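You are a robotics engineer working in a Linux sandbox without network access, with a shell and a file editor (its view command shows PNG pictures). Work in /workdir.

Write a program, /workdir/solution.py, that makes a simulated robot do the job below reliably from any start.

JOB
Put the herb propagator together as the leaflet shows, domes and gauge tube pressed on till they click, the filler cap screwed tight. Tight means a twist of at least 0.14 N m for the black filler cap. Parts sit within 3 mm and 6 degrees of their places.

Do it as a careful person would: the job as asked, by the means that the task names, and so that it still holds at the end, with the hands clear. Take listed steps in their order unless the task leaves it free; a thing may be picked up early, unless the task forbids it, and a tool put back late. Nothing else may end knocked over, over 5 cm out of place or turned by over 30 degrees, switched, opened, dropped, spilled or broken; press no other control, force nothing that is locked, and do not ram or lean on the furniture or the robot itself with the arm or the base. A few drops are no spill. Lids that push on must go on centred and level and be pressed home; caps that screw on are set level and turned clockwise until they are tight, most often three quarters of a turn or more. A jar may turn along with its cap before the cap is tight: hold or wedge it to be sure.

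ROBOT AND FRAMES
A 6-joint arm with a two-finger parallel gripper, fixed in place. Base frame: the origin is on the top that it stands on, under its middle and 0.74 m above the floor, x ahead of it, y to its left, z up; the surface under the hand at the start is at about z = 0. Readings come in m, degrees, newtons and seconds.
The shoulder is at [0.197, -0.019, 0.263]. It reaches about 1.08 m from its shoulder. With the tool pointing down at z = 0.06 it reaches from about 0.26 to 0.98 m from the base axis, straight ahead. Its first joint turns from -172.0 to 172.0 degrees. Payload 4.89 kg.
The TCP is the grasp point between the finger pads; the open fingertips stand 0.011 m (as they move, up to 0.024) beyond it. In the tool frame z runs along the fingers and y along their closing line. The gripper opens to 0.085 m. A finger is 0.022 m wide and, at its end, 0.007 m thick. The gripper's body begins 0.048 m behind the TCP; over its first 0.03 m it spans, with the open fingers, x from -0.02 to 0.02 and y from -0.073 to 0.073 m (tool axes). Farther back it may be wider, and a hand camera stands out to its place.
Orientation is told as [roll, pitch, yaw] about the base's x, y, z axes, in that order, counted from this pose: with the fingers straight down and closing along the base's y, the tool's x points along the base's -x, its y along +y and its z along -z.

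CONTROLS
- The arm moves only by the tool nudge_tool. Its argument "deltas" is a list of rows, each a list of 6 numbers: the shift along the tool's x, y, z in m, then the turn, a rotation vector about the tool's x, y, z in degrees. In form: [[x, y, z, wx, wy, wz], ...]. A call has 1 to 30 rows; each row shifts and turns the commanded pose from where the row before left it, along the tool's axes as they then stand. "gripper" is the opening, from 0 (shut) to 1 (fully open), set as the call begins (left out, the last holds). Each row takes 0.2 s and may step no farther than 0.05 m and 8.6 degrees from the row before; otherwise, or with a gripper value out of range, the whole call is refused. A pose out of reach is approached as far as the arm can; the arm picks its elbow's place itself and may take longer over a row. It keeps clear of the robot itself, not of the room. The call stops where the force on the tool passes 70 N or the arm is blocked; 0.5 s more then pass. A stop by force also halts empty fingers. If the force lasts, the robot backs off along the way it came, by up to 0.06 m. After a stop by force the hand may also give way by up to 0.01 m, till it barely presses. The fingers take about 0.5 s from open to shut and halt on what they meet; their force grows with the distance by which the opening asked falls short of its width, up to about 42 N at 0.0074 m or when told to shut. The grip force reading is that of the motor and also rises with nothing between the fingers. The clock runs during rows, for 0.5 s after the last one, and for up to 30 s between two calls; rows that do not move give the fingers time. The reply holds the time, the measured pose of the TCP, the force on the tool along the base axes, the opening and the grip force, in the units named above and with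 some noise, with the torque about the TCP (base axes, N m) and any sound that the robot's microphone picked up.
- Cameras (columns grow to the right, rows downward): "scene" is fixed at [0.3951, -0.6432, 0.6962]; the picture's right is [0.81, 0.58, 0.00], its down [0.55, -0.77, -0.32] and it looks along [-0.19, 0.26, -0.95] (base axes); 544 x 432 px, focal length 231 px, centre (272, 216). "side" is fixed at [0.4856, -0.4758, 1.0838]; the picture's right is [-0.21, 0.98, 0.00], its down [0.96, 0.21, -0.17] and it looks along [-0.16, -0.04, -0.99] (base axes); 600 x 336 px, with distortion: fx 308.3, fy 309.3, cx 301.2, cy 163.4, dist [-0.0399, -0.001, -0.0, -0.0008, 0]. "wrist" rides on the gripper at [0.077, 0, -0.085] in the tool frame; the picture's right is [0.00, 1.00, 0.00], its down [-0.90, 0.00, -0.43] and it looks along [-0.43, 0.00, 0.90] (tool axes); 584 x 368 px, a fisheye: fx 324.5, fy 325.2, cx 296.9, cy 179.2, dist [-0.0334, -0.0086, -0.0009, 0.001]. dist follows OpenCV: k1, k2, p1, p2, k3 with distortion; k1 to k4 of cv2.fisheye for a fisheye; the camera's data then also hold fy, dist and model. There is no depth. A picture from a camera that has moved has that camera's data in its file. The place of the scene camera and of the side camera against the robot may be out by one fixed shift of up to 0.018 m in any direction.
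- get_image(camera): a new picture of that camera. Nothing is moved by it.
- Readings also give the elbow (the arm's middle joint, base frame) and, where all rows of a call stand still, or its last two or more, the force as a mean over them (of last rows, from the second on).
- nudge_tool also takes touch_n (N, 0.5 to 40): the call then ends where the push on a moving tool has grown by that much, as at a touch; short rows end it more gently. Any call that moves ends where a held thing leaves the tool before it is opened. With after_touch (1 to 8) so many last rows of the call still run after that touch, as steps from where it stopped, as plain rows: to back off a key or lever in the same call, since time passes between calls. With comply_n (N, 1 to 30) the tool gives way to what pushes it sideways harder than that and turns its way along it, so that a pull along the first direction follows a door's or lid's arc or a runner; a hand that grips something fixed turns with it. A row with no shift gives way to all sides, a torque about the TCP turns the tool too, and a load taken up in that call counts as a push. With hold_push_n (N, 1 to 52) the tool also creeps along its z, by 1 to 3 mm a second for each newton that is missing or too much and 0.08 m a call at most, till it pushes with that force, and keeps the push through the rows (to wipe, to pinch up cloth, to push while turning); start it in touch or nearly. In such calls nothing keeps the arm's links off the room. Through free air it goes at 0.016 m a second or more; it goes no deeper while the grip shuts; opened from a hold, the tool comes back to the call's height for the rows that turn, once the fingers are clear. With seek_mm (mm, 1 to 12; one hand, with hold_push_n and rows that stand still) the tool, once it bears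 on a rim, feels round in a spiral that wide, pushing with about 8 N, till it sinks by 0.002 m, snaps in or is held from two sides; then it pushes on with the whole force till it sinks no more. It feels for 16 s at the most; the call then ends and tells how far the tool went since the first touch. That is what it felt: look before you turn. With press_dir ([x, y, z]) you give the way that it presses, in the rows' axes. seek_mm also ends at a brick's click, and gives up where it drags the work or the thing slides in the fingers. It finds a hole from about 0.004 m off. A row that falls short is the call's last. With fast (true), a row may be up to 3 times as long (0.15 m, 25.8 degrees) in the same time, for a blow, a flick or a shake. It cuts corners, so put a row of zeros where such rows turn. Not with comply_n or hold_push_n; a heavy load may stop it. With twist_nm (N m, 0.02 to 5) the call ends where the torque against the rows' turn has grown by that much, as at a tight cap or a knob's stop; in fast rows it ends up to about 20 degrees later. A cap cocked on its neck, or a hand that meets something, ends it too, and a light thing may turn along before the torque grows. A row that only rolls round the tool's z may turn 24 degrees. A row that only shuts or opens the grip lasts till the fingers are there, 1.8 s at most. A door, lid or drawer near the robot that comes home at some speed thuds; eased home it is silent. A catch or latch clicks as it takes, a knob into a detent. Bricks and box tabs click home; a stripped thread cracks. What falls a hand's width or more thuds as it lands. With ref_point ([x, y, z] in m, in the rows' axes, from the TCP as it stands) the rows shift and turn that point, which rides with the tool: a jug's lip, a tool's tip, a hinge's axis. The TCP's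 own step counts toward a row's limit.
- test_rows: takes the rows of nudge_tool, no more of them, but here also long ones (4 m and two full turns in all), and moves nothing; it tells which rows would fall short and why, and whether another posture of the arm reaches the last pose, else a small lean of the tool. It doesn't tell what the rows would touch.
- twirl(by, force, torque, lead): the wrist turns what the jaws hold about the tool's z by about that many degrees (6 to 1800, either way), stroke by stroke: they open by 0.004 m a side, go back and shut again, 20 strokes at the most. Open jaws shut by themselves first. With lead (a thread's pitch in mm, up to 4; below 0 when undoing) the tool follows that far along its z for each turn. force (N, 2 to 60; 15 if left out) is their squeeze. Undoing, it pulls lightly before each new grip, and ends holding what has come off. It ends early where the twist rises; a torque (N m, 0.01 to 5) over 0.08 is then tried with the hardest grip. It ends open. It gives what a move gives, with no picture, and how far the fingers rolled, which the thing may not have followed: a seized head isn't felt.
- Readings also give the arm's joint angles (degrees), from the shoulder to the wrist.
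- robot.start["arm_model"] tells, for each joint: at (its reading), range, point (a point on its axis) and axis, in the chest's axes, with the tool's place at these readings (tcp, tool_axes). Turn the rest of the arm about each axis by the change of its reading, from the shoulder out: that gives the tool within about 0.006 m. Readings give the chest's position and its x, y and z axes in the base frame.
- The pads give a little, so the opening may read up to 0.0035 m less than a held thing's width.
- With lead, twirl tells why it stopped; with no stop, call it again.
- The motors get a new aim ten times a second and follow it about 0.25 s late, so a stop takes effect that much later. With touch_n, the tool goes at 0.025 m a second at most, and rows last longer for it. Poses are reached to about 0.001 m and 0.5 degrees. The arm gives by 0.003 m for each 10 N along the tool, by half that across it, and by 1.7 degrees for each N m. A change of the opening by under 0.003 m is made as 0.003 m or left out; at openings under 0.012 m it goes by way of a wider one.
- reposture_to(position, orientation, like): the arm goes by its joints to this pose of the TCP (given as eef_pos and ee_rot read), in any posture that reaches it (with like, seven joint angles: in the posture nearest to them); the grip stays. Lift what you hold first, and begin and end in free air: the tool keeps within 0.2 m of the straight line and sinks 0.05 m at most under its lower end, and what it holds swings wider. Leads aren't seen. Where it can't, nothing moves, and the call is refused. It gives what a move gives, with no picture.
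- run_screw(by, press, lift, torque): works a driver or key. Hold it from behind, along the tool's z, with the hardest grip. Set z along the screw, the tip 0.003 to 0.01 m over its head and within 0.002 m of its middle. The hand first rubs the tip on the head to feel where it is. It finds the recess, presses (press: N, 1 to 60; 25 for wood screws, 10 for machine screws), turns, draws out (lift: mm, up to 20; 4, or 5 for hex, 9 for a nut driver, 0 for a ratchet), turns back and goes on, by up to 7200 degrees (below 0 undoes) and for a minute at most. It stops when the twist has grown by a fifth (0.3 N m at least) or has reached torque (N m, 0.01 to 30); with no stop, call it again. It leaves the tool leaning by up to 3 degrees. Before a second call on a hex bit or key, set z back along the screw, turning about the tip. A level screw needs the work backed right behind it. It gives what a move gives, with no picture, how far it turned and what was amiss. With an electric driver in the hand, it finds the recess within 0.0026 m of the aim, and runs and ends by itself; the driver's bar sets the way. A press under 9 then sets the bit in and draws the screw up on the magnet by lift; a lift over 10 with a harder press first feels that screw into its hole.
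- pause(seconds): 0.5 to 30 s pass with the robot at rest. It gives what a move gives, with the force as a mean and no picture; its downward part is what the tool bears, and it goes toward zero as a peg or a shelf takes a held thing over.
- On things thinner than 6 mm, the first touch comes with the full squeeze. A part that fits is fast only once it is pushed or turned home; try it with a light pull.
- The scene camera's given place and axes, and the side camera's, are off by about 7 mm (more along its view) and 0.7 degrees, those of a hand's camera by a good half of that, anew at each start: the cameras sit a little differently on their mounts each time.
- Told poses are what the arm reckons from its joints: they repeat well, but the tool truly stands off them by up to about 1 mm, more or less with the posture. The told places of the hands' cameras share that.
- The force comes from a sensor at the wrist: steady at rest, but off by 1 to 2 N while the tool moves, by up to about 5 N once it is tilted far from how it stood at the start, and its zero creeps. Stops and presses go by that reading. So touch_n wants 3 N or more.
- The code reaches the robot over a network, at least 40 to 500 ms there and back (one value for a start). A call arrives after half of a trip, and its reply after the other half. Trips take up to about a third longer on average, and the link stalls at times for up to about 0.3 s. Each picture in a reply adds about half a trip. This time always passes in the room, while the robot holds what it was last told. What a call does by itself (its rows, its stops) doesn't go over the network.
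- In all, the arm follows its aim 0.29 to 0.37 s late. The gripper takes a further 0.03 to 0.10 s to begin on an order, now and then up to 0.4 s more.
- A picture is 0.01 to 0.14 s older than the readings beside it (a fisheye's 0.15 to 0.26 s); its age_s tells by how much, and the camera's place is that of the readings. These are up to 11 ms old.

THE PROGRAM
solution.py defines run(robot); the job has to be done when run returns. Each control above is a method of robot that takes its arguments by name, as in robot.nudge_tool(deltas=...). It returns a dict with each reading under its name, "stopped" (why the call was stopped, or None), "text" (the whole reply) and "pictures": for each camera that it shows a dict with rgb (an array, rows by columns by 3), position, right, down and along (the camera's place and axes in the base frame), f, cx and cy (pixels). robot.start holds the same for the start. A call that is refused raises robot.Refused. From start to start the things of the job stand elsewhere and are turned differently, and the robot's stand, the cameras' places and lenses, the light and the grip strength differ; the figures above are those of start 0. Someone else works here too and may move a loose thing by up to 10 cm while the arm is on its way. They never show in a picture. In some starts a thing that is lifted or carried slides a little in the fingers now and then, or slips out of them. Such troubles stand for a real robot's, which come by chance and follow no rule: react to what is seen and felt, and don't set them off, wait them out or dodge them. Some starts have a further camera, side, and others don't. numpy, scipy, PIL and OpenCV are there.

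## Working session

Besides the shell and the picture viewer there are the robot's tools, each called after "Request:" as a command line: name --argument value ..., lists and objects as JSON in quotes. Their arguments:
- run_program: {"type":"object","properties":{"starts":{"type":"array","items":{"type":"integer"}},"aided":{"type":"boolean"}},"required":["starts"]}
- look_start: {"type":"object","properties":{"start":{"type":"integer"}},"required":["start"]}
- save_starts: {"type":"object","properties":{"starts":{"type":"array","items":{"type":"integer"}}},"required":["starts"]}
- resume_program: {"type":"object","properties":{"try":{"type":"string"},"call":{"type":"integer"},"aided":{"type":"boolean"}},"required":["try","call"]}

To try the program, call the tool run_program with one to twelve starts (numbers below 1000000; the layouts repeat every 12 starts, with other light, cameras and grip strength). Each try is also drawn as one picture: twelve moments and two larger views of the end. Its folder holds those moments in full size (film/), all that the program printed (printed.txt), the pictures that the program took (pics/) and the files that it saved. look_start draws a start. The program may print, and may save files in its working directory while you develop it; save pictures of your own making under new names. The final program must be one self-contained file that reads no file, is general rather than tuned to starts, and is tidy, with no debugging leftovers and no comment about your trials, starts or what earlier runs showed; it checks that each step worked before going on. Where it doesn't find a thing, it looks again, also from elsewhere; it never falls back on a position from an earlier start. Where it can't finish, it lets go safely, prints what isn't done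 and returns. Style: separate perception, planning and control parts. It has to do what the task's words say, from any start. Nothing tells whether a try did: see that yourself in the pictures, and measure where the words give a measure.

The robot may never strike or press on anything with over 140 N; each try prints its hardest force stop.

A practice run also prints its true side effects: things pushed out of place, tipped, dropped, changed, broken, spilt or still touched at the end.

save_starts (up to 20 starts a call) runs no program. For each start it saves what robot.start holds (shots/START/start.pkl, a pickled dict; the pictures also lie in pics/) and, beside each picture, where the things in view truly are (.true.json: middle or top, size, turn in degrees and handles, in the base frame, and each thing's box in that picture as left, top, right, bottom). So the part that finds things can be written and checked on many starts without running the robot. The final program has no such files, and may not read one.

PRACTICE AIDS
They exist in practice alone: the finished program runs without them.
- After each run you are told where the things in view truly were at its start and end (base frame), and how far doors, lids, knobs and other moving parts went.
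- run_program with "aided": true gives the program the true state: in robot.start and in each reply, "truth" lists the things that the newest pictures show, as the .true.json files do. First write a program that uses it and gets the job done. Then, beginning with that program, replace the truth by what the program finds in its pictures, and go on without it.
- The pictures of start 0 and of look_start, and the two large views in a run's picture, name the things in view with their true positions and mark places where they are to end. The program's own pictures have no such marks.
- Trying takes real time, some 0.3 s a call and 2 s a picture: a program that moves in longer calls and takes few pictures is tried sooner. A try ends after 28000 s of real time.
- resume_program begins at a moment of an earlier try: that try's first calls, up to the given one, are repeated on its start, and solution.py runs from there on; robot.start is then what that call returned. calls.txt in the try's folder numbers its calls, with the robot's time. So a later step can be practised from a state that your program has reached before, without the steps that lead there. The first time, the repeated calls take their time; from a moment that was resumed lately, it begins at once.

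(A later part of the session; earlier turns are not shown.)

```bash
cd /workdir; cat src/5_control.py; sed -n 1,260p src/6_job.py
```

```text
# ======================================================================================================
# Control
# ======================================================================================================

TOUCH, LIGHT_TOUCH = 5, 3           # newtons


class Arm:
    """Moves the hand and keeps the latest readings. The aim is the pose that the arm was last told."""

    def __init__(self, robot):
        self.robot, self.clicks = robot, 0
        self.note(robot.start)
        self.aim = self.pose

    def note(self, reply):
        roll, pitch, yaw = reply["ee_rot"]
        self.pose = shift(*reply["eef_pos"]) @ turn(z=yaw) @ turn(y=pitch) @ turn(x=roll) @ TOOL_DOWN
        self.width, self.squeeze, self.reply = reply["width"], reply["finger_force"], reply
        self.clicks += any(sound in str(reply.get("heard")) for sound in ("snap", "click"))

    def picture(self):
        return self.robot.get_image(camera="wrist")["pictures"]["wrist"]

    def rows_through(self, poses):
        return [difference(start, end).tolist() for start, end in zip([self.aim] + poses, poses)]

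    def allows(self, poses):
        """Whether the arm's own check finds a way through these poses in reach and clear of the robot."""
        rows = self.rows_through(poses[::-1 - len(poses) // 30][::-1])
        return "fall short" not in self.robot.test_rows(deltas=rows)["text"]

    def send(self, poses, **options):
        """Runs through poses that lie a row apart. Returns why it ended early, or None."""
        for first in range(0, len(poses), 30):
            batch = poses[first:first + 30]
            self.note(self.robot.nudge_tool(deltas=self.rows_through(batch), **options))
            distance, angle = separation(self.pose, batch[-1])
            self.aim = (batch[-1] if angle < 1 else self.pose).copy()
            if self.reply["stopped"] or distance > 0.0025:
                self.aim[:3, 3] = self.pose[:3, 3]
            if self.reply["stopped"] or distance > 0.015 or angle > 4:
                return self.reply["stopped"] or "it fell short"
        return None

    def follow(self, legs, **options):
        """Goes through free air, with a short rest at the end of each leg."""
        end = legs[-1][-1]
        failure = self.send([pose for leg in legs for pose in leg + leg[-1:]] + [end], **options)
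        if not failure and not np.allclose(self.aim, end):
            failure = self.send(straight_line(self.aim, end) + [end] * 2)
        if failure:
            raise Trouble(f"the arm stopped on its way ({failure})")

    def move(self, pose, **options):
        self.follow([straight_line(self.aim, pose)], **options)

    def withdraw(self, pose):
        """Goes toward a pose as far as the arm can."""
        self.send(straight_line(self.aim, pose, 0.02) + [pose] * 2, touch_n=3 * TOUCH)

    def adjust(self, pose):
        """Brings the measured pose to a nearby one, in spite of the friction in the joints."""
        for _ in range(4):
            distance, angle = separation(self.pose, pose)
            if distance > 0.0003 or angle > 0.3:
                self.move(pose @ inverse(self.pose) @ self.aim)

    def feel(self, pose, stride=0.01, force=TOUCH):
        """Goes slowly toward a pose, a stride in each row; returns whether something was in the way."""
        return bool(self.send(straight_line(self.aim, pose, stride) + [pose] * 2, touch_n=force))

    def set_fingers(self, opening):
        """Opens or shuts the fingers; a stop by force halts them, so they are then told again."""
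        for _ in range(3):
            if not self.send([self.aim] * 3, gripper=min(opening / FULL_OPENING, 1.0)):
                break

    def shut(self, width):
        """Shuts the fingers on something of this width, gently, by way of a halt just short of it."""
        self.set_fingers(width + 0.004)
        self.set_fingers(0.0)

    def holds(self, width):
        return self.squeeze > 5 and abs(self.width - width) < min(0.0045, width / 2)

    def press(self, force, **options):
        """Pushes straight down with a force, whichever way the hand leans."""
        self.send([self.aim] * 12, hold_push_n=force, press_dir=(-self.aim[2, :3]).tolist(), **options)
        self.aim = self.pose

    def twirl(self, angle, torque):
        """Turns what lies between the fingers; returns how far they rolled, and whether the torque was met."""
        self.note(self.robot.twirl(by=angle, force=30, torque=torque, lead=np.copysign(3, angle)))
        self.aim = self.pose
        return self.reply.get("fingers rolled", 0.0), "twist" in (self.reply["stopped"] or "")


# ======================================================================================================
# The job
# ======================================================================================================

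SURVEY_HEIGHT, CLOSE = 0.37, 0.2    # of the hand as it surveys the top, and of the camera as it inspects a part
ATTEMPTS = 10
FOUND, FOUND_ASKEW = 0.55, 0.45     # the least score of a search on the top, and of one among other things
CAP_TORQUE = 0.3                    # newton metres


class Job:
    def __init__(self, robot):
        self.arm, self.scene = Arm(robot), Scene()
        self.trough = Thing("trough", TROUGH)
        self.steps = leaflet_steps(self.trough)
        self.scene.things += [self.trough] + [step.part for step in self.steps]
        self.load, self.troubles = None, (Trouble, robot.Refused)
        self.shunned = []                           # holds that went wrong
        self.fallen = set()                         # parts that may lie any way up
        self.lodged = set()                         # parts that were left on the assembly
        self.fastened = set()                       # parts that have clicked or been screwed tight
        self.rechecked = None                       # the step for which the trough was last sought anew

    # ---- moving and looking

    def look(self):
        if self.load:
            self.load.thing.pose = self.arm.pose @ self.load.in_tool
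        return View(self.arm.picture(), self.scene.mount, self.arm.width)

    def obstacles(self):
        return self.scene.others(self.load and self.load.thing)

    def site(self, part, pose=None, **limits):
        return Site(part, part.pose if pose is None else pose, self.scene.others(part), shunned=self.shunned, **limits)

    def seat(self, step):
        return self.site(step.part, step.goal, leaving=True, is_seat=True)

    def travel(self, pose, opening=FULL_OPENING, onward=()):
        """Takes the hand to a pose, if there is a clear way there and onward. Empty fingers open as asked."""
        breadth = self.load.width if self.load else max(opening, self.arm.width)
        for legs in ways(self.arm.aim, pose, breadth, self.obstacles(), self.load):
            if self.arm.allows([*chain(*legs), *onward]):
                self.arm.follow(legs, **{} if self.load else {"gripper": min(opening / FULL_OPENING, 1.0)})
                return True
        return False

    def look_round(self, place, height=SURVEY_HEIGHT):
        return [self.look() for pose in lookouts(place, height, self.arm.aim) if self.travel(pose)]

    def views_of(self, part, *heights):
        """Views down onto a part from these heights, each from another side, as far as the arm gets there."""
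        eyes = []
        for height in heights:
            poses = (pose for pose in viewpoints(part, height, self.arm.aim, self.scene.others(part))
                     if all(np.linalg.norm(camera_place(pose) - eye) > 0.53 * height for eye in eyes))
            if any(map(self.travel, islice(poses, 12))):
                eyes.append(camera_place(self.arm.aim))
                yield self.look()

    def stations(self):
        """Places over the top from which to search it."""
        centre = self.trough.middle
        places = [carry(shift(*centre) @ turn(z=angle), (0.33, 0, 0)) for angle in (0, 180, 60, 240, 120, 300)]
        return [centre] + [place for place in map(handy, places) if self.scene.top.bareness(place, 0.15) > 0.6]

    # ---- finding things

    def find_trough(self):
        """Goes over the top till the hand camera shows the trough; returns views all round it."""
        views = [View(picture, opening=self.arm.width if name == "wrist" else None)
                 for name, picture in self.arm.robot.start["pictures"].items()]
        glimpses = [pose[:3, 3] for _, pose in detect(sights_of(views, STAND), TROUGH, np.eye(4))[:2]]
        self.arm.withdraw(shift(z=max(0.0, SURVEY_HEIGHT - self.arm.aim[2, 3])) @ self.arm.aim)
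        sweep = [carry(turn(z=angle), self.arm.aim[:3, 3]) for angle in (0, 40, -40, 80, -80, 120, -120)]
        top = Top(views)
        for place in map(handy, glimpses + sweep):
            if top.bareness(place, 0.15) < 0.3 and np.linalg.norm((place - self.arm.aim[:3, 3])[:2]) > 0.1:
                continue
            views = self.look_round(place)
            top.note(views)
            matches = detect(sights_of(views, STAND), TROUGH, np.eye(4))
            if matches and matches[0][0] > FOUND:
                self.trough.pose = matches[0][1]
                is_near = np.linalg.norm((handy(self.trough.middle) - place)[:2]) < 0.1
                return views if is_near else self.look_round(self.trough.middle) or views
        raise Trouble("the trough is not to be seen")

    def survey(self):
        """Finds the trough and the leaflet, calibrates the hand camera, and then finds every part."""
        views = self.find_trough()
        self.scene.assembly[self.trough] = None
        agreement, pose = detect_leaflet(sights_of(views, self.scene.others()))
        if agreement > 0.35:
            self.scene.things += [Thing("leaflet", LEAFLET, pose), Thing("wall", WALL, pose)]
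        if self.scene.calibrate(views, self.look_round(self.trough.middle, 0.17), self.trough) < 0.8:
            raise Trouble("the pictures of the trough do not agree")
        missing = sorted((step.part for step in self.steps), key=lambda part: -part.shape.radius)
        missing = [part for part in missing if not self.spot(views, part)]
        for station in self.stations()[1:]:
            if missing:
                views = self.look_round(station)
                missing = [part for part in missing if not self.spot(views, part)]
        for thing in self.scene.others(*STAND):
            if thing.shape is not WALL:
                self.scene.top.extend(thing)

    def spot(self, views, part, reach=np.inf):
        """Looks for a loose part in views; returns whether it is there."""
        attitudes = [np.eye(4)] + (part.shape.rests if part in self.fallen or part.shape is TUBE else [])
        score, pose = self.scene.search(views, part, attitudes, reach)
        if score > FOUND:
            part.pose = pose
        return score > FOUND

    def inspect(self, part, reach):
        """Looks for a part round where it was last seen, till a close view shows it; returns whether one did."""
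        for view in self.views_of(part, CLOSE, 0.28, 0.34, CLOSE):
            expected = part.middle
            if not self.spot([view], part, reach):
                continue
            if view.eye[2] - expected[2] > 1.1 * CLOSE or np.linalg.norm(part.middle - expected) > 0.05:
                view = next(self.views_of(part, CLOSE), None)
                if view is None or not self.spot([view], part, 0.13):
                    continue
            self.check_neighbours(view, part)
            return True
        return False

    def inspect_all_round(self, part, is_seen):
        """Looks from several sides whether a part leans or lies on other things; returns whether it does."""
        views = list(self.views_of(part, *[CLOSE if is_seen else 0.28] * 3))
        if len(views) < 2:
            return False
        level, _ = self.scene.search(views, part, [], 0.0)
        score, pose = self.scene.search_askew(views, part, 0.03 if is_seen else 0.15)
        if score > max(FOUND_ASKEW, level + 0.06):
            part.pose = pose
        return part.pose is pose

    def pin_down(self, part, reach):
        """Finds just how a part lies round where it was last seen; returns whether it is there."""
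        is_seen = self.inspect(part, reach)
        if part in self.fallen:
            is_seen |= self.inspect_all_round(part, is_seen)
            if is_seen and part.shape is CAP:
                self.find_mouth(part)
        return is_seen

    def find_mouth(self, cap):
        """Looks at a fallen cap from several sides till one of its faces shows which way round it lies."""
        poses = (cap_pose_by_mouth(view, cap.pose) for view in self.views_of(cap, *[CLOSE] * 5))
        cap.pose = next((pose for pose in poses if pose is not None), cap.pose)

    def examine(self, part):
        """Looks down on a part that was left on the assembly; returns whether it is still about there."""
        for view in self.views_of(part, CLOSE, CLOSE):
            self.scene.follow_assembly([view], self.trough)
            if self.scene.settle([view], [part], ASKEW) > LEAST_SUPPORT:
                return True
        return False

    def find(self, part):
        """Makes sure where a loose part is: close by, and if need be all over the top."""
        if part in self.lodged and self.examine(part):
            return
        self.lodged.discard(part)
        if part.pose is not None and self.pin_down(part, 0.3 if part in self.fallen else 0.13):
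            return
        self.fallen.add(part)
        for station in self.stations():
            part.pose = None
            if self.spot(self.look_round(station), part) and self.pin_down(part, 0.13):
                return
        part.pose = None
        raise Trouble("it is not to be seen")

    def check_neighbours(self, view, part):
        """Notes whether a loose thing near a part has been moved."""
        for other in self.scene.neighbours(part, 0.19):
            points = carry(other.pose, other.shape.surface)
            if (view.shows(points) & in_sight(points, view.eye, self.scene.others(other))).mean() > 0.7:
                if self.scene.settle([view], [other], STANDING) < 0.55:
                    self.spot([view], other, 0.13)

    # ---- taking and leaving

    def reach_round(self, part, tool, opening):
        """Brings the open fingers round a part, and watches that it stays where it is meanwhile."""
        if not self.travel(standing_back(tool), opening, [tool]):
            self.shunned.append(tool)
            raise Trouble("there is no clear way to it")
        for back in (0.035, 0.0):
            if self.arm.feel(tool @ shift(z=-back)):
                self.shunned.append(tool)
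                self.fallen.add(part)
                raise Trouble("the hand met something")
            before = part.pose
            support = self.scene.settle([self.look()], [part], STANDING)
            if support < 0.8 * LEAST_SUPPORT or separation(before, part.pose)[0] > 0.006:
                part.pose = before
                self.shunned.append(tool)
                raise Trouble("it is no longer where it was")
            tool = part.pose @ inverse(before) @ tool
        if separation(self.arm.pose, tool)[0] > 0.0015:
            self.arm.feel(tool @ inverse(self.arm.pose) @ self.arm.aim)
        return tool

    def grasp(self, site, grip, tool):
        """Shuts the fingers on a part, and looks how it sits in them while its height is still sure."""
        part = site.part
        tool = self.reach_round(part, tool, site.opening(grip.width))
        self.arm.shut(grip.width)
        if not self.arm.holds(grip.width):
            self.arm.set_fingers(site.opening(grip.width))
            self.fallen.add(part)
            raise Trouble("the fingers did not close on it")
        along, _, deep = difference(self.arm.pose, tool)[:3]
        self.load = Load(part, shift(along, 0, deep) @ inverse(tool) @ part.pose, self.arm.width, self.arm.pose)
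        self.lodged.discard(part)
        self.scene.settle([self.look()], [part], STANDING)
        self.load.in_tool = self.load.as_taken = inverse(self.arm.pose) @ part.pose

    def shove(self, part, stroke):
        """Pushes a part along with shut fingers."""
        start, end = stroke
        self.shunned.append(start)
        self.fallen.add(part)
        self.arm.set_fingers(0.0)
        if self.travel(standing_back(start), 0.0, stroke):
            if not self.arm.feel(start):
                self.arm.feel(end)
                part.pose = shift(*(self.arm.pose - start)[:2, 3]) @ part.pose
            self.arm.withdraw(standing_back(self.arm.aim))

    def restage(self, start, goal):
        """Moves a part to a place on the top from which it can be taken to a goal; returns whether there is one."""
        stopover = plan_stopover(start, goal, self.resting_places(start.part))
        if stopover:
            self.grasp(start, *plan_transfer(start, stopover))
            self.put_down(chain([stopover.pose], self.resting_places(start.part)))
        return bool(stopover)

    def make_room(self, part):
        """Moves a neighbour that keeps the hand from a part, or else pushes the part into the open."""
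        def move_one_of(others):
            return any(self.restage(site, site) for site in map(self.site, others))

        neighbours = self.scene.neighbours(part, 0.13)
        if not move_one_of(other for other in neighbours if is_in_way(other, self.site(part, is_tight=True))):
            stroke = plan_shove(self.site(part), self.scene.top)
            if stroke:
                self.shove(part, stroke)
            elif not move_one_of(neighbours):
                raise Trouble("it cannot be gripped where it lies")

    def take(self, part, goal):
```

```bash
cd /workdir; sed -n 261,530p src/6_job.py
```

```text
        """Takes a part in a grip that suits a goal, or else makes that easier; returns whether it is held."""
        for is_tight in (False, True):
            start = self.site(part, leaving=part in self.lodged, is_tight=is_tight)
            transfer = plan_transfer(start, goal)
            if transfer:
                self.grasp(start, *transfer)
                return True
            if self.restage(start, goal):
                return False
        self.make_room(part)
        return False

    def right_wick(self, wick):
        """Sets a fallen wick upright: from its side it is tipped over, from its felt it is turned end over end."""
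        on_felt = lean(wick.pose) > 135
        poses = self.resting_places(wick, [turn(y=45) if on_felt else turn(x=50)])
        aslant = plan_righting(self.site(wick, pose, leaving=True) for pose in poses)
        if aslant is None:
            raise Trouble("there is no room to turn it over")
        if self.take(wick, aslant):
            self.set_down([aslant.pose])
            if on_felt:
                self.arm.send(swivel(self.arm.aim, self.arm.pose @ self.load.in_tool), touch_n=4 * TOUCH)
            self.let_go()
            wick.pose = aslant.pose

    def fetch(self, step):
        for _ in range(4):
            self.find(step.part)
            if step.part.shape is WICK and lean(step.part.pose) > 45:
                self.right_wick(step.part)
            elif self.take(step.part, self.seat(step)):
                return
        raise Trouble("it does not come to lie where it can be gripped")

    def holds_load(self):
        return self.arm.holds(self.load.width)

    def tool_for(self, goal):
        """The tool's pose that puts the load at a goal, turned no further than need be."""
        shape, in_tool = self.load.thing.shape, self.load.in_tool
        return nearest_likeness(shape, goal, self.arm.pose @ in_tool) @ inverse(in_tool)

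    def carry_to(self, site, height):
        """Carries the load to a height over a site; returns whether there was a way."""
        for _ in range(3):
            hold = replace(site, margin=0.0).hold(self.load.grip)
            if hold is None:
                break
            if self.travel(shift(z=height) @ hold[1], onward=[hold[1]]):
                return True
            self.shunned.append(hold[1])
        return False

    def measure_load(self, view):
        """Finds how the load sits in the fingers now, unless they hide it."""
        if not self.holds_load():
            raise Trouble("it slipped out of the fingers")
        between_fingers = shift(*self.arm.pose[:3, 3]) @ turn(z=heading(self.arm.pose[:3, 1]) - 90)
        self.scene.settle([view], [self.load.thing], HELD, between_fingers)
        self.load.in_tool = inverse(self.arm.pose) @ self.load.thing.pose
        view.cover(self.load.thing)

    def height_over(self, goal):
        return (self.arm.pose @ self.load.in_tool)[2, 3] - goal[2, 3]

    def lower(self, goal):
        """Sinks gently till the load bears on something."""
        height = self.height_over(goal)
        touched = self.arm.feel(shift(z=-height - 0.008) @ self.arm.aim, max(height / 30, 0.0004), LIGHT_TOUCH)
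        if not self.holds_load():
            raise Trouble("it slipped out of the fingers")
        if not touched:
            raise Trouble("it met nothing to bear on")

    def let_go(self):
        load, self.load = self.load, None
        load.thing.pose = self.arm.pose @ load.in_tool
        self.arm.set_fingers(load.width + RELEASE_ROOM + 0.001)
        self.arm.move(standing_back(self.arm.aim))

    def resting_places(self, part, attitudes=None):
        attitudes = attitudes or [np.eye(4), *part.shape.rests]
        return resting_places(part, attitudes, self.scene.top, self.scene.others(part))

    def set_down(self, poses):
        """Lowers the load onto the top, in the first of these poses that can be reached."""
        for pose in poses:
            if self.carry_to(self.site(self.load.thing, pose, leaving=True), 0.03):
                self.fallen.add(self.load.thing)
                return self.lower(pose)
        raise Trouble("there is no place to put it down")

    def put_down(self, poses):
        self.set_down(poses)
        self.let_go()

    # ---- putting together

    def aim_at_seat(self, step, views):
        """Adds a view of the load and its seat, and sets the one over the other; returns whether that took little."""
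        views.append(self.look())
        self.measure_load(views[-1])
        before, rating = step.goal, self.scene.follow_assembly(views[:1] + views[1:][-1:], step.base)
        least = LEAST_SUPPORT if step is self.rechecked else SURE_SUPPORT
        if rating < least or separation(before, step.goal)[0] > 0.008:
            self.rechecked = step
            self.scene.search_assembly(self.look_round(self.trough.middle))
            raise Trouble("the trough is no longer where it was")
        tool = self.tool_for(shift(z=self.height_over(step.goal)) @ step.goal)
        if robot_gap([tool, self.tool_for(step.goal)], self.load.width, self.obstacles()) < -0.001:
            raise Trouble("it has slid too far in the fingers")
        distance, angle = separation(self.arm.pose, tool)
        self.arm.adjust(tool)
        return distance < 0.002 and angle < 1.5

    def line_up(self, step):
        """Brings the load to just above its seat."""
        if not self.carry_to(self.seat(step), step.clear):
            raise Trouble("it cannot be brought to its seat in this grip")
        views = []
        self.aim_at_seat(step, views)
        if self.arm.feel(shift(z=step.near - self.height_over(step.goal)) @ self.arm.aim):
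            raise Trouble("it met something above its seat")
        if not any(self.aim_at_seat(step, views) for _ in range(3)):
            raise Trouble("it does not hold still over its seat")

    def set_in(self, step):
        """Lowers the load onto its seat, feeling for it if it bears on a rim, and presses what has to click."""
        def is_aloft():
            heights.append(self.height_over(step.goal))
            has_sunk = heights[-1] < min(step.slack + 0.002, max(heights) - 0.0022)
            return self.arm.clicks == clicks and heights[-1] > step.slack and not has_sunk

        clicks, centred, heights = self.arm.clicks, self.arm.pose, []
        self.lower(step.goal)
        for offset in offsets_round(centred):
            if is_aloft():
                self.arm.move(shift(z=0.003) @ self.arm.aim)
                self.arm.adjust(shift(*offset, self.arm.pose[2, 3] - centred[2, 3]) @ centred)
                self.lower(step.goal)
        if is_aloft():
            self.arm.press(10, seek_mm=4)
        if is_aloft():
            raise Trouble("it does not go into its seat")
        if step.fastening == "click":
            for force in (20, 26, 32):
                if self.arm.clicks == clicks:
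                    self.arm.press(force)
            if self.arm.clicks == clicks:
                raise Trouble("it does not click")
            self.fastened.add(step.part)

    def is_seated(self, step, view):
        self.scene.follow_assembly([view], step.base)
        seat = step.part.pose = nearest_likeness(step.part.shape, step.goal, step.part.pose)
        if step.fastening == "click":
            return True
        support = self.scene.settle([view], [step.part], STANDING)
        return support > LEAST_SUPPORT and separation(seat, step.part.pose)[0] < 0.0025

    def check_seated(self, step):
        """Looks whether the part that was just let go sits in its place, if in doubt also from elsewhere."""
        views = chain([self.look()], self.views_of(step.part, CLOSE, CLOSE))
        if not any(self.is_seated(step, view) for view in views):
            raise Trouble("it does not sit in its place")

    def screw_tight(self, cap):
        """Turns the cap clockwise till it holds the torque twice. One that jams early is undone again."""
        grip = GRIPS[CAP][0]
        hold = self.site(cap).hold(grip)
        if hold is None:
            raise Trouble("it cannot be reached from straight above")
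        self.reach_round(cap, hold[1], grip.width + REACHING_ROOM)
        total, stops = 0.0, 0
        for _ in range(6):
            rolled, met = self.arm.twirl(720, CAP_TORQUE)
            total, stops = total + rolled, met * (stops + 1)
            if stops >= 2 and rolled < 30:
                break
        is_tight = stops >= 2 and total > 200
        if is_tight:
            self.fastened.add(cap)
            cap.pose = shift(z=-0.0043) @ cap.pose
        else:
            self.arm.twirl(-min(total + 180, 900), 3 * CAP_TORQUE)
            self.arm.set_fingers(grip.width + REACHING_ROOM)
        self.arm.move(standing_back(self.arm.aim))
        if not is_tight:
            raise Trouble("it does not screw tight")

    def fit(self, step):
        if self.load is None:
            self.fetch(step)
        self.line_up(step)
        self.set_in(step)
        self.lodged.add(step.part)
        self.let_go()
        self.check_seated(step)
        if step.fastening == "screw":
            self.screw_tight(step.part)

    def recover(self, step, keep):
        """Gets the hand clear after a trouble; a load is put down unless it is to be kept."""
        part = self.load.thing if self.load else step.part
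        if self.load and not self.holds_load():
            last, self.load = carry(self.arm.pose @ self.load.in_tool, part.shape.middle), None
            part.pose = part.shape.resting(np.eye(4), *last[:2])
            self.fallen.add(part)
            if part is step.part and np.linalg.norm(last[:2] - step.goal[:2, 3]) < 0.02:
                part.pose = step.goal
                self.lodged.add(part)
        if self.load is None:
            if self.arm.aim[2, 3] < 0.17:
                self.arm.withdraw(standing_back(self.arm.aim))
            return
        if separation(self.arm.pose, self.load.taken_at)[0] < 0.001:
            self.shunned.append(self.load.taken_at)
            return self.let_go()
        self.arm.withdraw(shift(z=max(0.0, step.clear - self.height_over(step.goal))) @ self.arm.aim)
        self.load.in_tool = self.load.as_taken
        part.pose = self.arm.pose @ self.load.in_tool
        if not keep or part is not step.part:
            self.put_down(self.resting_places(part))

    def install(self, step):
        """Carries out one step, and tries it again after a trouble."""
        for attempt in range(ATTEMPTS):
            try:
                if attempt:
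                    self.recover(step, keep=attempt % 2)
                if step.part not in self.fastened:
                    self.fit(step)
                self.scene.assembly[step.part] = step.base
                return
            except self.troubles as trouble:
                print(f"{step.part.name}: {trouble}")
        raise Trouble(f"the {step.part.name} could not be fitted")

    def give_up(self, step):
        """Leaves the load on the top, or else on whatever is under it."""
        with suppress(*self.troubles):
            self.recover(step, keep=False)
        with suppress(*self.troubles):
            if self.load:
                self.arm.feel(shift(z=-self.height_over(np.eye(4)) - 0.02) @ self.arm.aim)
                self.let_go()

    def run(self):
        left = list(self.steps)
        try:
            self.survey()
            while left:
                self.install(left[0])
                left.pop(0)
            print("The propagator is put together.")
        except self.troubles as trouble:
            self.give_up(left[0])
            print(f"Stopped: {trouble}. Not done: {', '.join(step.part.name for step in left)}.")


def run(robot):
    Job(robot).run()
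```

Request:
run_program --starts '[120,121,122,123,124,125,126,127,128,129,130,131]'

```text
start 120: the program ran to its end; ended at 725 s after 388 calls; force stops 0; side effects: none; picture: runs/053_start120/film.png
truly, at the start (base frame, m): green herb trough middle [0.264, -0.516, 0.035], turned 87.0 degrees; felt wick bar middle [0.228, -0.814, 0.009], turned 167.0 degrees; red float middle [0.123, -0.383, 0.034], turned 24.0 degrees; cream pot deck middle [0.116, -0.559, 0.01], turned 90.0 degrees; orange basil pot middle [0.008, -0.771, 0.033], turned 15.0 degrees; yellow thyme pot middle [0.285, -0.979, 0.033], turned 28.0 degrees; blue mint pot middle [0.461, -0.504, 0.033], turned -136.0 degrees; clear dome middle [0.194, -0.145, 0.031], turned 65.0 degrees; clear dome middle [0.454, -0.356, 0.031], turned -132.0 degrees; clear dome middle [0.261, -0.253, 0.031], turned -21.0 degrees; clear gauge tube middle [0.156, -0.321, 0.013], turned 154.0 degrees; black filler cap middle [0.319, -0.159, 0.008], turned 34.0 degrees
truly, at the end (base frame, m): green herb trough middle [0.263, -0.516, 0.035], turned 87.0 degrees; felt wick bar middle [0.263, -0.516, 0.015], turned 87.0 degrees; red float middle [0.27, -0.381, 0.04], turned 37.0 degrees; cream pot deck middle [0.266, -0.487, 0.056], turned 87.0 degrees; orange basil pot middle [0.26, -0.587, 0.058], turned -33.0 degrees; yellow thyme pot middle [0.264, -0.515, 0.058], turned 25.0 degrees; blue mint pot middle [0.269, -0.444, 0.058], turned -154.0 degrees; clear dome middle [0.269, -0.444, 0.103], turned 33.0 degrees; clear dome middle [0.264, -0.515, 0.103], turned -156.0 degrees; clear dome middle [0.26, -0.587, 0.103], turned -29.0 degrees; clear gauge tube middle [0.272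, -0.38, 0.076], turned 57.0 degrees; black filler cap middle [0.256, -0.656, 0.065], turned -162.0 degrees; herb propagator leaflet middle [-0.066, -0.505, 0.133], turned 92.0 degrees
The propagator is put together.

start 121: the program ran to its end; ended at 743 s after 386 calls; force stops 0; side effects: none; picture: runs/053_start121/film.png
truly, at the start (base frame, m): green herb trough middle [0.569, -0.219, 0.035], turned 179.0 degrees; felt wick bar middle [0.874, -0.411, 0.009], turned -84.0 degrees; red float middle [0.247, -0.036, 0.034], turned 143.0 degrees; cream pot deck middle [0.594, -0.361, 0.01], turned -9.0 degrees; orange basil pot middle [0.736, 0.019, 0.033], turned 166.0 degrees; yellow thyme pot middle [0.583, -0.036, 0.033], turned 55.0 degrees; blue mint pot middle [0.808, -0.243, 0.033], turned -23.0 degrees; clear dome middle [0.303, -0.215, 0.031], turned 91.0 degrees; clear dome middle [0.204, -0.202, 0.031], turned -34.0 degrees; clear dome middle [0.176, -0.371, 0.031], turned 80.0 degrees; clear gauge tube middle [0.342, -0.333, 0.013], turned -75.0 degrees; black filler cap middle [0.328, -0.137, 0.008], turned -74.0 degrees
truly, at the end (base frame, m): green herb trough middle [0.569, -0.218, 0.035], turned 179.0 degrees; felt wick bar middle [0.568, -0.218, 0.015], turned -1.0 degrees; red float middle [0.435, -0.216, 0.04], turned -157.0 degrees; cream pot deck middle [0.54, -0.218, 0.056], turned 179.0 degrees; orange basil pot middle [0.642, -0.219, 0.058], turned 150.0 degrees; yellow thyme pot middle [0.569, -0.218, 0.058], turned 40.0 degrees; blue mint pot middle [0.496, -0.218, 0.058], turned -38.0 degrees; clear dome middle [0.642, -0.219, 0.103], turned 121.0 degrees; clear dome middle [0.569, -0.218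, 0.103], turned -19.0 degrees; clear dome middle [0.496, -0.218, 0.103], turned 124.0 degrees; clear gauge tube middle [0.434, -0.217, 0.076], turned 117.0 degrees; black filler cap middle [0.709, -0.22, 0.065], turned 137.0 degrees; herb propagator leaflet middle [0.52, -0.563, 0.133], turned -180.0 degrees
The propagator is put together.

start 122: the program ran to its end; ended at 880 s after 414 calls; force stops 0; side effects: none; picture: runs/053_start122/film.png
truly, at the start (base frame, m): green herb trough middle [0.145, 0.555, 0.035], turned 88.0 degrees; felt wick bar middle [-0.041, 0.275, 0.009], turned 102.0 degrees; red float middle [0.093, 0.773, 0.034], turned 158.0 degrees; cream pot deck middle [0.006, 0.531, 0.01], turned 80.0 degrees; orange basil pot middle [0.183, 0.298, 0.033], turned 104.0 degrees; yellow thyme pot middle [0.247, 0.161, 0.033], turned -100.0 degrees; blue mint pot middle [0.314, 0.408, 0.033], turned 93.0 degrees; clear dome middle [0.012, 0.804, 0.031], turned 168.0 degrees; clear dome middle [0.248, 0.696, 0.031], turned 177.0 degrees; clear dome middle [0.3, 0.601, 0.031], turned 100.0 degrees; clear gauge tube middle [0.092, 0.945, 0.013], turned -1.0 degrees; black filler cap middle [0.277, 0.777, 0.008], turned -114.0 degrees
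truly, at the end (base frame, m): green herb trough middle [0.144, 0.554, 0.035], turned 88.0 degrees; felt wick bar middle [0.144, 0.554, 0.015], turned 88.0 degrees; red float middle [0.148, 0.688, 0.04], turned 170.0 degrees; cream pot deck middle [0.145, 0.583, 0.056], turned 88.0 degrees; orange basil pot middle [0.142, 0.483, 0.058], turned 117.0 degrees; yellow thyme pot middle [0.143, 0.554, 0.058], turned -71.0 degrees; blue mint pot middle [0.147, 0.626, 0.058], turned 121.0 degrees; clear dome middle [0.142, 0.483, 0.103], turned 137.0 degrees; clear dome middle [0.147, 0.626, 0.103], turned -170.0 degrees; clear dome middle [0.143, 0.554, 0.103], turned 113.0 degrees; clear gauge tube middle [0.147, 0.689, 0.076], turned -148.0 degrees; black filler cap middle [0.14, 0.414, 0.065], turned 64.0 degrees; herb propagator leaflet middle [-0.211, 0.619, 0.133], turned 91.0 degrees
gauge tube: the arm stopped on its way (stopped in row 12: the held thing left the tool; the commanded pose is now the measured one)
The propagator is put together.

start 123: the program ran to its end; ended at 953 s after 482 calls; force stops 0; side effects: none; picture: runs/053_start123/film.png
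truly, at the start (base frame, m): green herb trough middle [0.395, -0.462, 0.035], turned 172.0 degrees; felt wick bar middle [0.276, -0.853, 0.009], turned -163.0 degrees; red float middle [0.342, -0.167, 0.034], turned -95.0 degrees; cream pot deck middle [0.133, -0.387, 0.01], turned -83.0 degrees; orange basil pot middle [0.154, -0.707, 0.033], turned -4.0 degrees; yellow thyme pot middle [0.376, -0.715, 0.033], turned -101.0 degrees; blue mint pot middle [0.311, -0.604, 0.033], turned 123.0 degrees; clear dome middle [0.3, -0.073, 0.031], turned 144.0 degrees; clear dome middle [0.482, -0.321, 0.031], turned -126.0 degrees; clear dome middle [0.382, -0.306, 0.031], turned 120.0 degrees; clear gauge tube middle [0.283, -0.183, 0.013], turned -6.0 degrees; black filler cap middle [0.244, -0.323, 0.008], turned 35.0 degrees
truly, at the end (base frame, m): green herb trough middle [0.395, -0.462, 0.035], turned 172.0 degrees; felt wick bar middle [0.394, -0.462, 0.015], turned -7.0 degrees; red float middle [0.262, -0.444, 0.04], turned -132.0 degrees; cream pot deck middle [0.366, -0.458, 0.056], turned 172.0 degrees; orange basil pot middle [0.466, -0.473, 0.058], turned 16.0 degrees; yellow thyme pot middle [0.395, -0.463, 0.058], turned -95.0 degrees; blue mint pot middle [0.323, -0.451, 0.058], turned 129.0 degrees; clear dome middle [0.323, -0.451, 0.103], turned 91.0 degrees; clear dome middle [0.395, -0.463, 0.103], turned -148.0 degrees; clear dome middle [0.466, -0.473, 0.103], turned 112.0 degrees; clear gauge tube middle [0.26, -0.443, 0.076], turned 83.0 degrees; black filler cap middle [0.534, -0.48, 0.065], turned -119.0 degrees; herb propagator leaflet middle [-0.064, -0.47, 0.133], turned 90.0 degrees
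yellow pot: it is no longer where it was
The propagator is put together.

start 124: the program ran to its end; ended at 920 s after 456 calls; force stops 0; side effects: none; picture: runs/053_start124/film.png
truly, at the start (base frame, m): green herb trough middle [0.551, -0.138, 0.035], turned -179.0 degrees; felt wick bar middle [0.86, -0.349, 0.009], turned 143.0 degrees; red float middle [0.282, -0.131, 0.034], turned -116.0 degrees; cream pot deck middle [0.52, -0.258, 0.01], turned 179.0 degrees; orange basil pot middle [0.787, -0.178, 0.033], turned 57.0 degrees; yellow thyme pot middle [0.934, -0.074, 0.033], turned -123.0 degrees; blue mint pot middle [0.642, 0.07, 0.033], turned -4.0 degrees; clear dome middle [0.355, 0.049, 0.031], turned -123.0 degrees; clear dome middle [0.075, -0.251, 0.031], turned 74.0 degrees; clear dome middle [0.571, -0.027, 0.031], turned -86.0 degrees; clear gauge tube middle [0.162, -0.142, 0.013], turned 97.0 degrees; black filler cap middle [0.229, -0.025, 0.008], turned 28.0 degrees
truly, at the end (base frame, m): green herb trough middle [0.552, -0.137, 0.035], turned -179.0 degrees; felt wick bar middle [0.551, -0.137, 0.015], turned -179.0 degrees; red float middle [0.418, -0.141, 0.04], turned -70.0 degrees; cream pot deck middle [0.524, -0.138, 0.056], turned -179.0 degrees; orange basil pot middle [0.625, -0.136, 0.058], turned 58.0 degrees; yellow thyme pot middle [0.554, -0.138, 0.058], turned -136.0 degrees; blue mint pot middle [0.48, -0.139, 0.058], turned -34.0 degrees; clear dome middle [0.554, -0.138, 0.103], turned -137.0 degrees; clear dome middle [0.48, -0.139, 0.103], turned 104.0 degrees; clear dome middle [0.625, -0.136, 0.103], turned -100.0 degrees; clear gauge tube middle [0.418, -0.14, 0.076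], turned 46.0 degrees; black filler cap middle [0.692, -0.134, 0.065], turned -149.0 degrees; herb propagator leaflet middle [0.514, -0.438, 0.133], turned 175.0 degrees
wick bar: the arm stopped on its way (stopped in row 5: the held thing left the tool; the commanded pose is now the measured one)
pot deck: it is no longer where it was
The propagator is put together.

start 125: the program ran to its end; ended at 778 s after 439 calls; force stops 0; side effects: none; picture: runs/053_start125/film.png
truly, at the start (base frame, m): green herb trough middle [0.4, -0.625, 0.035], turned 148.0 degrees; felt wick bar middle [0.058, -0.869, 0.009], turned 38.0 degrees; red float middle [0.348, -0.427, 0.034], turned -82.0 degrees; cream pot deck middle [0.127, -0.522, 0.01], turned -103.0 degrees; orange basil pot middle [0.347, -0.818, 0.033], turned -28.0 degrees; yellow thyme pot middle [0.459, -0.928, 0.033], turned 46.0 degrees; blue mint pot middle [0.247, -0.879, 0.033], turned -38.0 degrees; clear dome middle [0.146, -0.289, 0.031], turned -43.0 degrees; clear dome middle [0.446, -0.415, 0.031], turned -172.0 degrees; clear dome middle [0.429, -0.326, 0.031], turned 107.0 degrees; clear gauge tube middle [0.49, -0.135, 0.013], turned 23.0 degrees; black filler cap middle [0.237, -0.404, 0.008], turned -18.0 degrees; herb propagator leaflet middle [-0.063, -0.483, 0.133], turned 89.0 degrees
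truly, at the end (base frame, m): green herb trough middle [0.4, -0.625, 0.035], turned 148.0 degrees; felt wick bar middle [0.4, -0.626, 0.015], turned 148.0 degrees; red float middle [0.286, -0.553, 0.04], turned -33.0 degrees; cream pot deck middle [0.376, -0.611, 0.056], turned 148.0 degrees; orange basil pot middle [0.46, -0.665, 0.058], turned -9.0 degrees; yellow thyme pot middle [0.4, -0.627, 0.058], turned 45.0 degrees; blue mint pot middle [0.34, -0.588, 0.058], turned -26.0 degrees; clear dome middle [0.34, -0.588, 0.103], turned -16.0 degrees; clear dome middle [0.4, -0.627, 0.103], turned 170.0 degrees; clear dome middle [0.46, -0.665, 0.103], turned 104.0 degrees; clear gauge tube middle [0.286, -0.554, 0.076], turned -76.0 degrees; black filler cap middle [0.518, -0.7, 0.065], turned -164.0 degrees; herb propagator leaflet middle [-0.063, -0.483, 0.133], turned 89.0 degrees
float: the arm stopped on its way (stopped in row 5: the held thing left the tool; the commanded pose is now the measured one)
filler cap: it is no longer where it was
The propagator is put together.

start 126: the program ran to its end; ended at 848 s after 450 calls; force stops 0; side effects: none; picture: runs/053_start126/film.png
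truly, at the start (base frame, m): green herb trough middle [0.548, -0.108, 0.035], turned -152.0 degrees; felt wick bar middle [0.778, -0.499, 0.009], turned 82.0 degrees; red float middle [0.3, -0.383, 0.034], turned -127.0 degrees; cream pot deck middle [0.572, -0.34, 0.01], turned -170.0 degrees; orange basil pot middle [0.921, -0.357, 0.033], turned 12.0 degrees; yellow thyme pot middle [0.778, -0.105, 0.033], turned 14.0 degrees; blue mint pot middle [0.897, -0.207, 0.033], turned 112.0 degrees; clear dome middle [0.284, -0.104, 0.031], turned 15.0 degrees; clear dome middle [0.24, -0.297, 0.031], turned -153.0 degrees; clear dome middle [0.142, -0.276, 0.031], turned -44.0 degrees; clear gauge tube middle [0.38, -0.301, 0.013], turned 74.0 degrees; black filler cap middle [0.201, -0.122, 0.008], turned -73.0 degrees; herb propagator leaflet middle [0.52, -0.564, 0.133], turned -180.0 degrees
truly, at the end (base frame, m): green herb trough middle [0.547, -0.108, 0.035], turned -152.0 degrees; felt wick bar middle [0.548, -0.108, 0.015], turned -152.0 degrees; red float middle [0.428, -0.171, 0.04], turned -114.0 degrees; cream pot deck middle [0.523, -0.121, 0.056], turned -152.0 degrees; orange basil pot middle [0.613, -0.075, 0.058], turned -50.0 degrees; yellow thyme pot middle [0.549, -0.109, 0.058], turned -1.0 degrees; blue mint pot middle [0.485, -0.142, 0.058], turned 137.0 degrees; clear dome middle [0.613, -0.075, 0.103], turned 60.0 degrees; clear dome middle [0.549, -0.109, 0.103], turned -110.0 degrees; clear dome middle [0.485, -0.142, 0.103], turned 29.0 degrees; clear gauge tube middle [0.429, -0.171, 0.076], turned 100.0 degrees; black filler cap middle [0.671, -0.043, 0.065], turned 138.0 degrees; herb propagator leaflet middle [0.52, -0.564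, 0.133], turned -180.0 degrees
orange pot: the arm stopped on its way (stopped in row 7: the held thing left the tool; the commanded pose is now the measured one)
dome of the orange pot: the arm stopped on its way (stopped in row 6: the held thing left the tool; the commanded pose is now the measured one)
The propagator is put together.

start 127: the program ran to its end; ended at 780 s after 383 calls; force stops 0; side effects: none; picture: runs/053_start127/film.png
truly, at the start (base frame, m): green herb trough middle [0.259, -0.523, 0.035], turned 91.0 degrees; felt wick bar middle [0.053, -0.847, 0.009], turned -61.0 degrees; red float middle [0.2, -0.296, 0.034], turned -106.0 degrees; cream pot deck middle [0.14, -0.52, 0.01], turned 90.0 degrees; orange basil pot middle [0.368, -0.585, 0.033], turned 84.0 degrees; yellow thyme pot middle [0.168, -0.86, 0.033], turned 111.0 degrees; blue mint pot middle [0.418, -0.852, 0.033], turned -3.0 degrees; clear dome middle [0.293, -0.247, 0.031], turned -136.0 degrees; clear dome middle [0.185, -0.171, 0.031], turned 118.0 degrees; clear dome middle [0.437, -0.393, 0.031], turned -146.0 degrees; clear gauge tube middle [0.524, -0.408, 0.013], turned -104.0 degrees; black filler cap middle [0.109, -0.306, 0.008], turned 169.0 degrees
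truly, at the end (base frame, m): green herb trough middle [0.259, -0.523, 0.035], turned 91.0 degrees; felt wick bar middle [0.26, -0.522, 0.015], turned -89.0 degrees; red float middle [0.258, -0.387, 0.04], turned -105.0 degrees; cream pot deck middle [0.259, -0.495, 0.056], turned 91.0 degrees; orange basil pot middle [0.261, -0.596, 0.058], turned 25.0 degrees; yellow thyme pot middle [0.259, -0.525, 0.058], turned 112.0 degrees; blue mint pot middle [0.259, -0.453, 0.058], turned -2.0 degrees; clear dome middle [0.259, -0.453, 0.103], turned -151.0 degrees; clear dome middle [0.259, -0.525, 0.103], turned 59.0 degrees; clear dome middle [0.261, -0.596, 0.103], turned -175.0 degrees; clear gauge tube middle [0.257, -0.389, 0.076], turned -90.0 degrees; black filler cap middle [0.262, -0.663, 0.065], turned -9.0 degrees; herb propagator leaflet middle [-0.048, -0.51, 0.133], turned 96.0 degrees
The propagator is put together.

start 128: the program ran to its end; ended at 895 s after 467 calls; force stops 0; side effects: none; picture: runs/053_start128/film.png
truly, at the start (base frame, m): green herb trough middle [0.215, -0.536, 0.035], turned 136.0 degrees; felt wick bar middle [0.359, -0.844, 0.009], turned 98.0 degrees; red float middle [0.198, -0.279, 0.034], turned 39.0 degrees; cream pot deck middle [0.102, -0.605, 0.01], turned 129.0 degrees; orange basil pot middle [0.415, -0.456, 0.033], turned -106.0 degrees; yellow thyme pot middle [0.414, -0.723, 0.033], turned -28.0 degrees; blue mint pot middle [0.499, -0.606, 0.033], turned 159.0 degrees; clear dome middle [-0.142, -0.274, 0.031], turned -43.0 degrees; clear dome middle [0.038, -0.346, 0.031], turned -152.0 degrees; clear dome middle [0.296, -0.391, 0.031], turned -135.0 degrees; clear gauge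 tube middle [-0.053, -0.461, 0.013], turned -92.0 degrees; black filler cap middle [-0.047, -0.316, 0.008], turned 166.0 degrees
truly, at the end (base frame, m): green herb trough middle [0.216, -0.535, 0.035], turned 136.0 degrees; felt wick bar middle [0.216, -0.535, 0.015], turned 136.0 degrees; red float middle [0.118, -0.442, 0.04], turned 87.0 degrees; cream pot deck middle [0.195, -0.517, 0.056], turned 137.0 degrees; orange basil pot middle [0.269, -0.587, 0.058], turned -141.0 degrees; yellow thyme pot middle [0.216, -0.535, 0.058], turned -42.0 degrees; blue mint pot middle [0.165, -0.488, 0.058], turned 131.0 degrees; clear dome middle [0.165, -0.488, 0.103], turned 3.0 degrees; clear dome middle [0.216, -0.535, 0.103], turned 164.0 degrees; clear dome middle [0.269, -0.587, 0.103], turned -148.0 degrees; clear gauge tube middle [0.118, -0.444, 0.076], turned -123.0 degrees; black filler cap middle [0.317, -0.632, 0.065], turned 93.0 degrees; herb propagator leaflet middle [-0.082, -0.678, 0.133], turned 132.0 degrees
The propagator is put together.

start 129: the program ran to its end; ended at 621 s after 351 calls; force stops 0; side effects: none; picture: runs/053_start129/film.png
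truly, at the start (base frame, m): green herb trough middle [0.285, -0.52, 0.035], turned 90.0 degrees; felt wick bar middle [0.048, -0.813, 0.009], turned -167.0 degrees; red float middle [0.173, -0.3, 0.034], turned -130.0 degrees; cream pot deck middle [0.163, -0.594, 0.01], turned 91.0 degrees; orange basil pot middle [0.425, -0.513, 0.033], turned 91.0 degrees; yellow thyme pot middle [0.44, -0.632, 0.033], turned -140.0 degrees; blue mint pot middle [0.288, -0.762, 0.033], turned -110.0 degrees; clear dome middle [0.424, -0.278, 0.031], turned 111.0 degrees; clear dome middle [0.143, -0.386, 0.031], turned -14.0 degrees; clear dome middle [0.403, -0.382, 0.031], turned -104.0 degrees; clear gauge tube middle [0.257, -0.06, 0.013], turned 94.0 degrees; black filler cap middle [0.303, -0.227, 0.008], turned 175.0 degrees; herb propagator leaflet middle [-0.064, -0.52, 0.133], turned 90.0 degrees
truly, at the end (base frame, m): green herb trough middle [0.286, -0.52, 0.035], turned 90.0 degrees; felt wick bar middle [0.286, -0.521, 0.015], turned -90.0 degrees; red float middle [0.285, -0.384, 0.04], turned -129.0 degrees; cream pot deck middle [0.285, -0.492, 0.056], turned 90.0 degrees; orange basil pot middle [0.286, -0.594, 0.058], turned 76.0 degrees; yellow thyme pot middle [0.285, -0.522, 0.058], turned -140.0 degrees; blue mint pot middle [0.286, -0.45, 0.058], turned -94.0 degrees; clear dome middle [0.286, -0.45, 0.103], turned 96.0 degrees; clear dome middle [0.286, -0.594, 0.103], turned 16.0 degrees; clear dome middle [0.285, -0.522, 0.103], turned -118.0 degrees; clear gauge tube middle [0.285, -0.386, 0.076], turned 88.0 degrees; black filler cap middle [0.286, -0.66, 0.065], turned -16.0 degrees; herb propagator leaflet middle [-0.064, -0.52, 0.133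], turned 90.0 degrees
The propagator is put together.

start 130: the program ran to its end; ended at 775 s after 446 calls; force stops 0; side effects: none; picture: runs/053_start130/film.png
truly, at the start (base frame, m): green herb trough middle [0.385, -0.563, 0.035], turned 20.0 degrees; felt wick bar middle [0.154, -0.771, 0.009], turned 86.0 degrees; red float middle [0.242, -0.28, 0.034], turned -169.0 degrees; cream pot deck middle [0.143, -0.46, 0.01], turned 89.0 degrees; orange basil pot middle [0.282, -0.732, 0.033], turned 152.0 degrees; yellow thyme pot middle [0.32, -0.873, 0.033], turned 3.0 degrees; blue mint pot middle [0.41, -0.753, 0.033], turned -2.0 degrees; clear dome middle [0.199, -0.123, 0.031], turned -135.0 degrees; clear dome middle [0.437, -0.398, 0.031], turned -164.0 degrees; clear dome middle [0.413, -0.083, 0.031], turned 77.0 degrees; clear gauge tube middle [0.362, -0.288, 0.013], turned 179.0 degrees; black filler cap middle [0.288, -0.374, 0.008], turned -149.0 degrees
truly, at the end (base frame, m): green herb trough middle [0.385, -0.562, 0.035], turned 20.0 degrees; felt wick bar middle [0.384, -0.562, 0.015], turned 20.0 degrees; red float middle [0.511, -0.516, 0.04], turned -165.0 degrees; cream pot deck middle [0.412, -0.553, 0.056], turned 20.0 degrees; orange basil pot middle [0.317, -0.588, 0.058], turned 156.0 degrees; yellow thyme pot middle [0.385, -0.563, 0.058], turned 8.0 degrees; blue mint pot middle [0.453, -0.539, 0.058], turned 2.0 degrees; clear dome middle [0.317, -0.588, 0.103], turned -130.0 degrees; clear dome middle [0.385, -0.563, 0.103], turned -174.0 degrees; clear dome middle [0.453, -0.539, 0.103], turned 36.0 degrees; clear gauge tube middle [0.512, -0.517, 0.076], turned 125.0 degrees;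 black filler cap middle [0.253, -0.61, 0.065], turned 24.0 degrees
wick bar: it is no longer where it was
pot deck: the trough is no longer where it was
The propagator is put together.

start 131: the program ran to its end; ended at 856 s after 433 calls; force stops 0; side effects: none; picture: runs/053_start131/film.png
truly, at the start (base frame, m): green herb trough middle [0.324, -0.514, 0.035], turned 91.0 degrees; felt wick bar middle [0.047, -0.821, 0.009], turned 180.0 degrees; red float middle [0.414, -0.26, 0.034], turned 14.0 degrees; cream pot deck middle [0.195, -0.532, 0.01], turned 97.0 degrees; orange basil pot middle [0.507, -0.641, 0.033], turned 24.0 degrees; yellow thyme pot middle [0.417, -0.827, 0.033], turned -127.0 degrees; blue mint pot middle [0.243, -0.76, 0.033], turned -128.0 degrees; clear dome middle [0.344, -0.223, 0.031], turned -3.0 degrees; clear dome middle [0.239, -0.294, 0.031], turned -88.0 degrees; clear dome middle [0.338, -0.133, 0.031], turned 143.0 degrees; clear gauge tube middle [0.178, -0.161, 0.013], turned 62.0 degrees; black filler cap middle [0.165, -0.282, 0.008], turned 48.0 degrees
truly, at the end (base frame, m): green herb trough middle [0.323, -0.517, 0.035], turned 91.0 degrees; felt wick bar middle [0.323, -0.516, 0.015], turned -89.0 degrees; red float middle [0.32, -0.381, 0.04], turned -15.0 degrees; cream pot deck middle [0.322, -0.488, 0.056], turned 91.0 degrees; orange basil pot middle [0.325, -0.589, 0.058], turned 10.0 degrees; yellow thyme pot middle [0.323, -0.518, 0.058], turned -129.0 degrees; blue mint pot middle [0.321, -0.446, 0.058], turned -112.0 degrees; clear dome middle [0.323, -0.518, 0.103], turned -17.0 degrees; clear dome middle [0.325, -0.589, 0.103], turned -86.0 degrees;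 clear dome middle [0.321, -0.446, 0.103], turned 114.0 degrees; clear gauge tube middle [0.32, -0.382, 0.076], turned 106.0 degrees; black filler cap middle [0.327, -0.657, 0.065], turned -100.0 degrees; herb propagator leaflet middle [-0.06, -0.471, 0.133], turned 92.0 degrees
The propagator is put together.
```

```bash
cd /workdir; cp solution.py dev/solution_053.py; ls runs/053_start126 runs/053_start126/film; cat runs/053_start126/printed.txt | head; tail -5 runs/053_start126/calls.txt
```

```text
runs/053_start126:
calls.txt
film
film.png
pics
printed.txt
solution.py

runs/053_start126/film:
00_0s.png
01_27s.png
02_73s.png
03_105s.png
04_138s.png
05_174s.png
06_241s.png
07_304s.png
08_425s.png
09_532s.png
10_695s.png
11_848s.png
orange pot: the arm stopped on its way (stopped in row 7: the held thing left the tool; the commanded pose is now the measured one)
dome of the orange pot: the arm stopped on its way (stopped in row 6: the held thing left the tool; the commanded pose is now the measured one)
The propagator is put together.
446 842.0 s nudge_tool
447 844.4 s nudge_tool
448 846.1 s nudge_tool
449 847.5 s nudge_tool
450 847.6 s get_image
```

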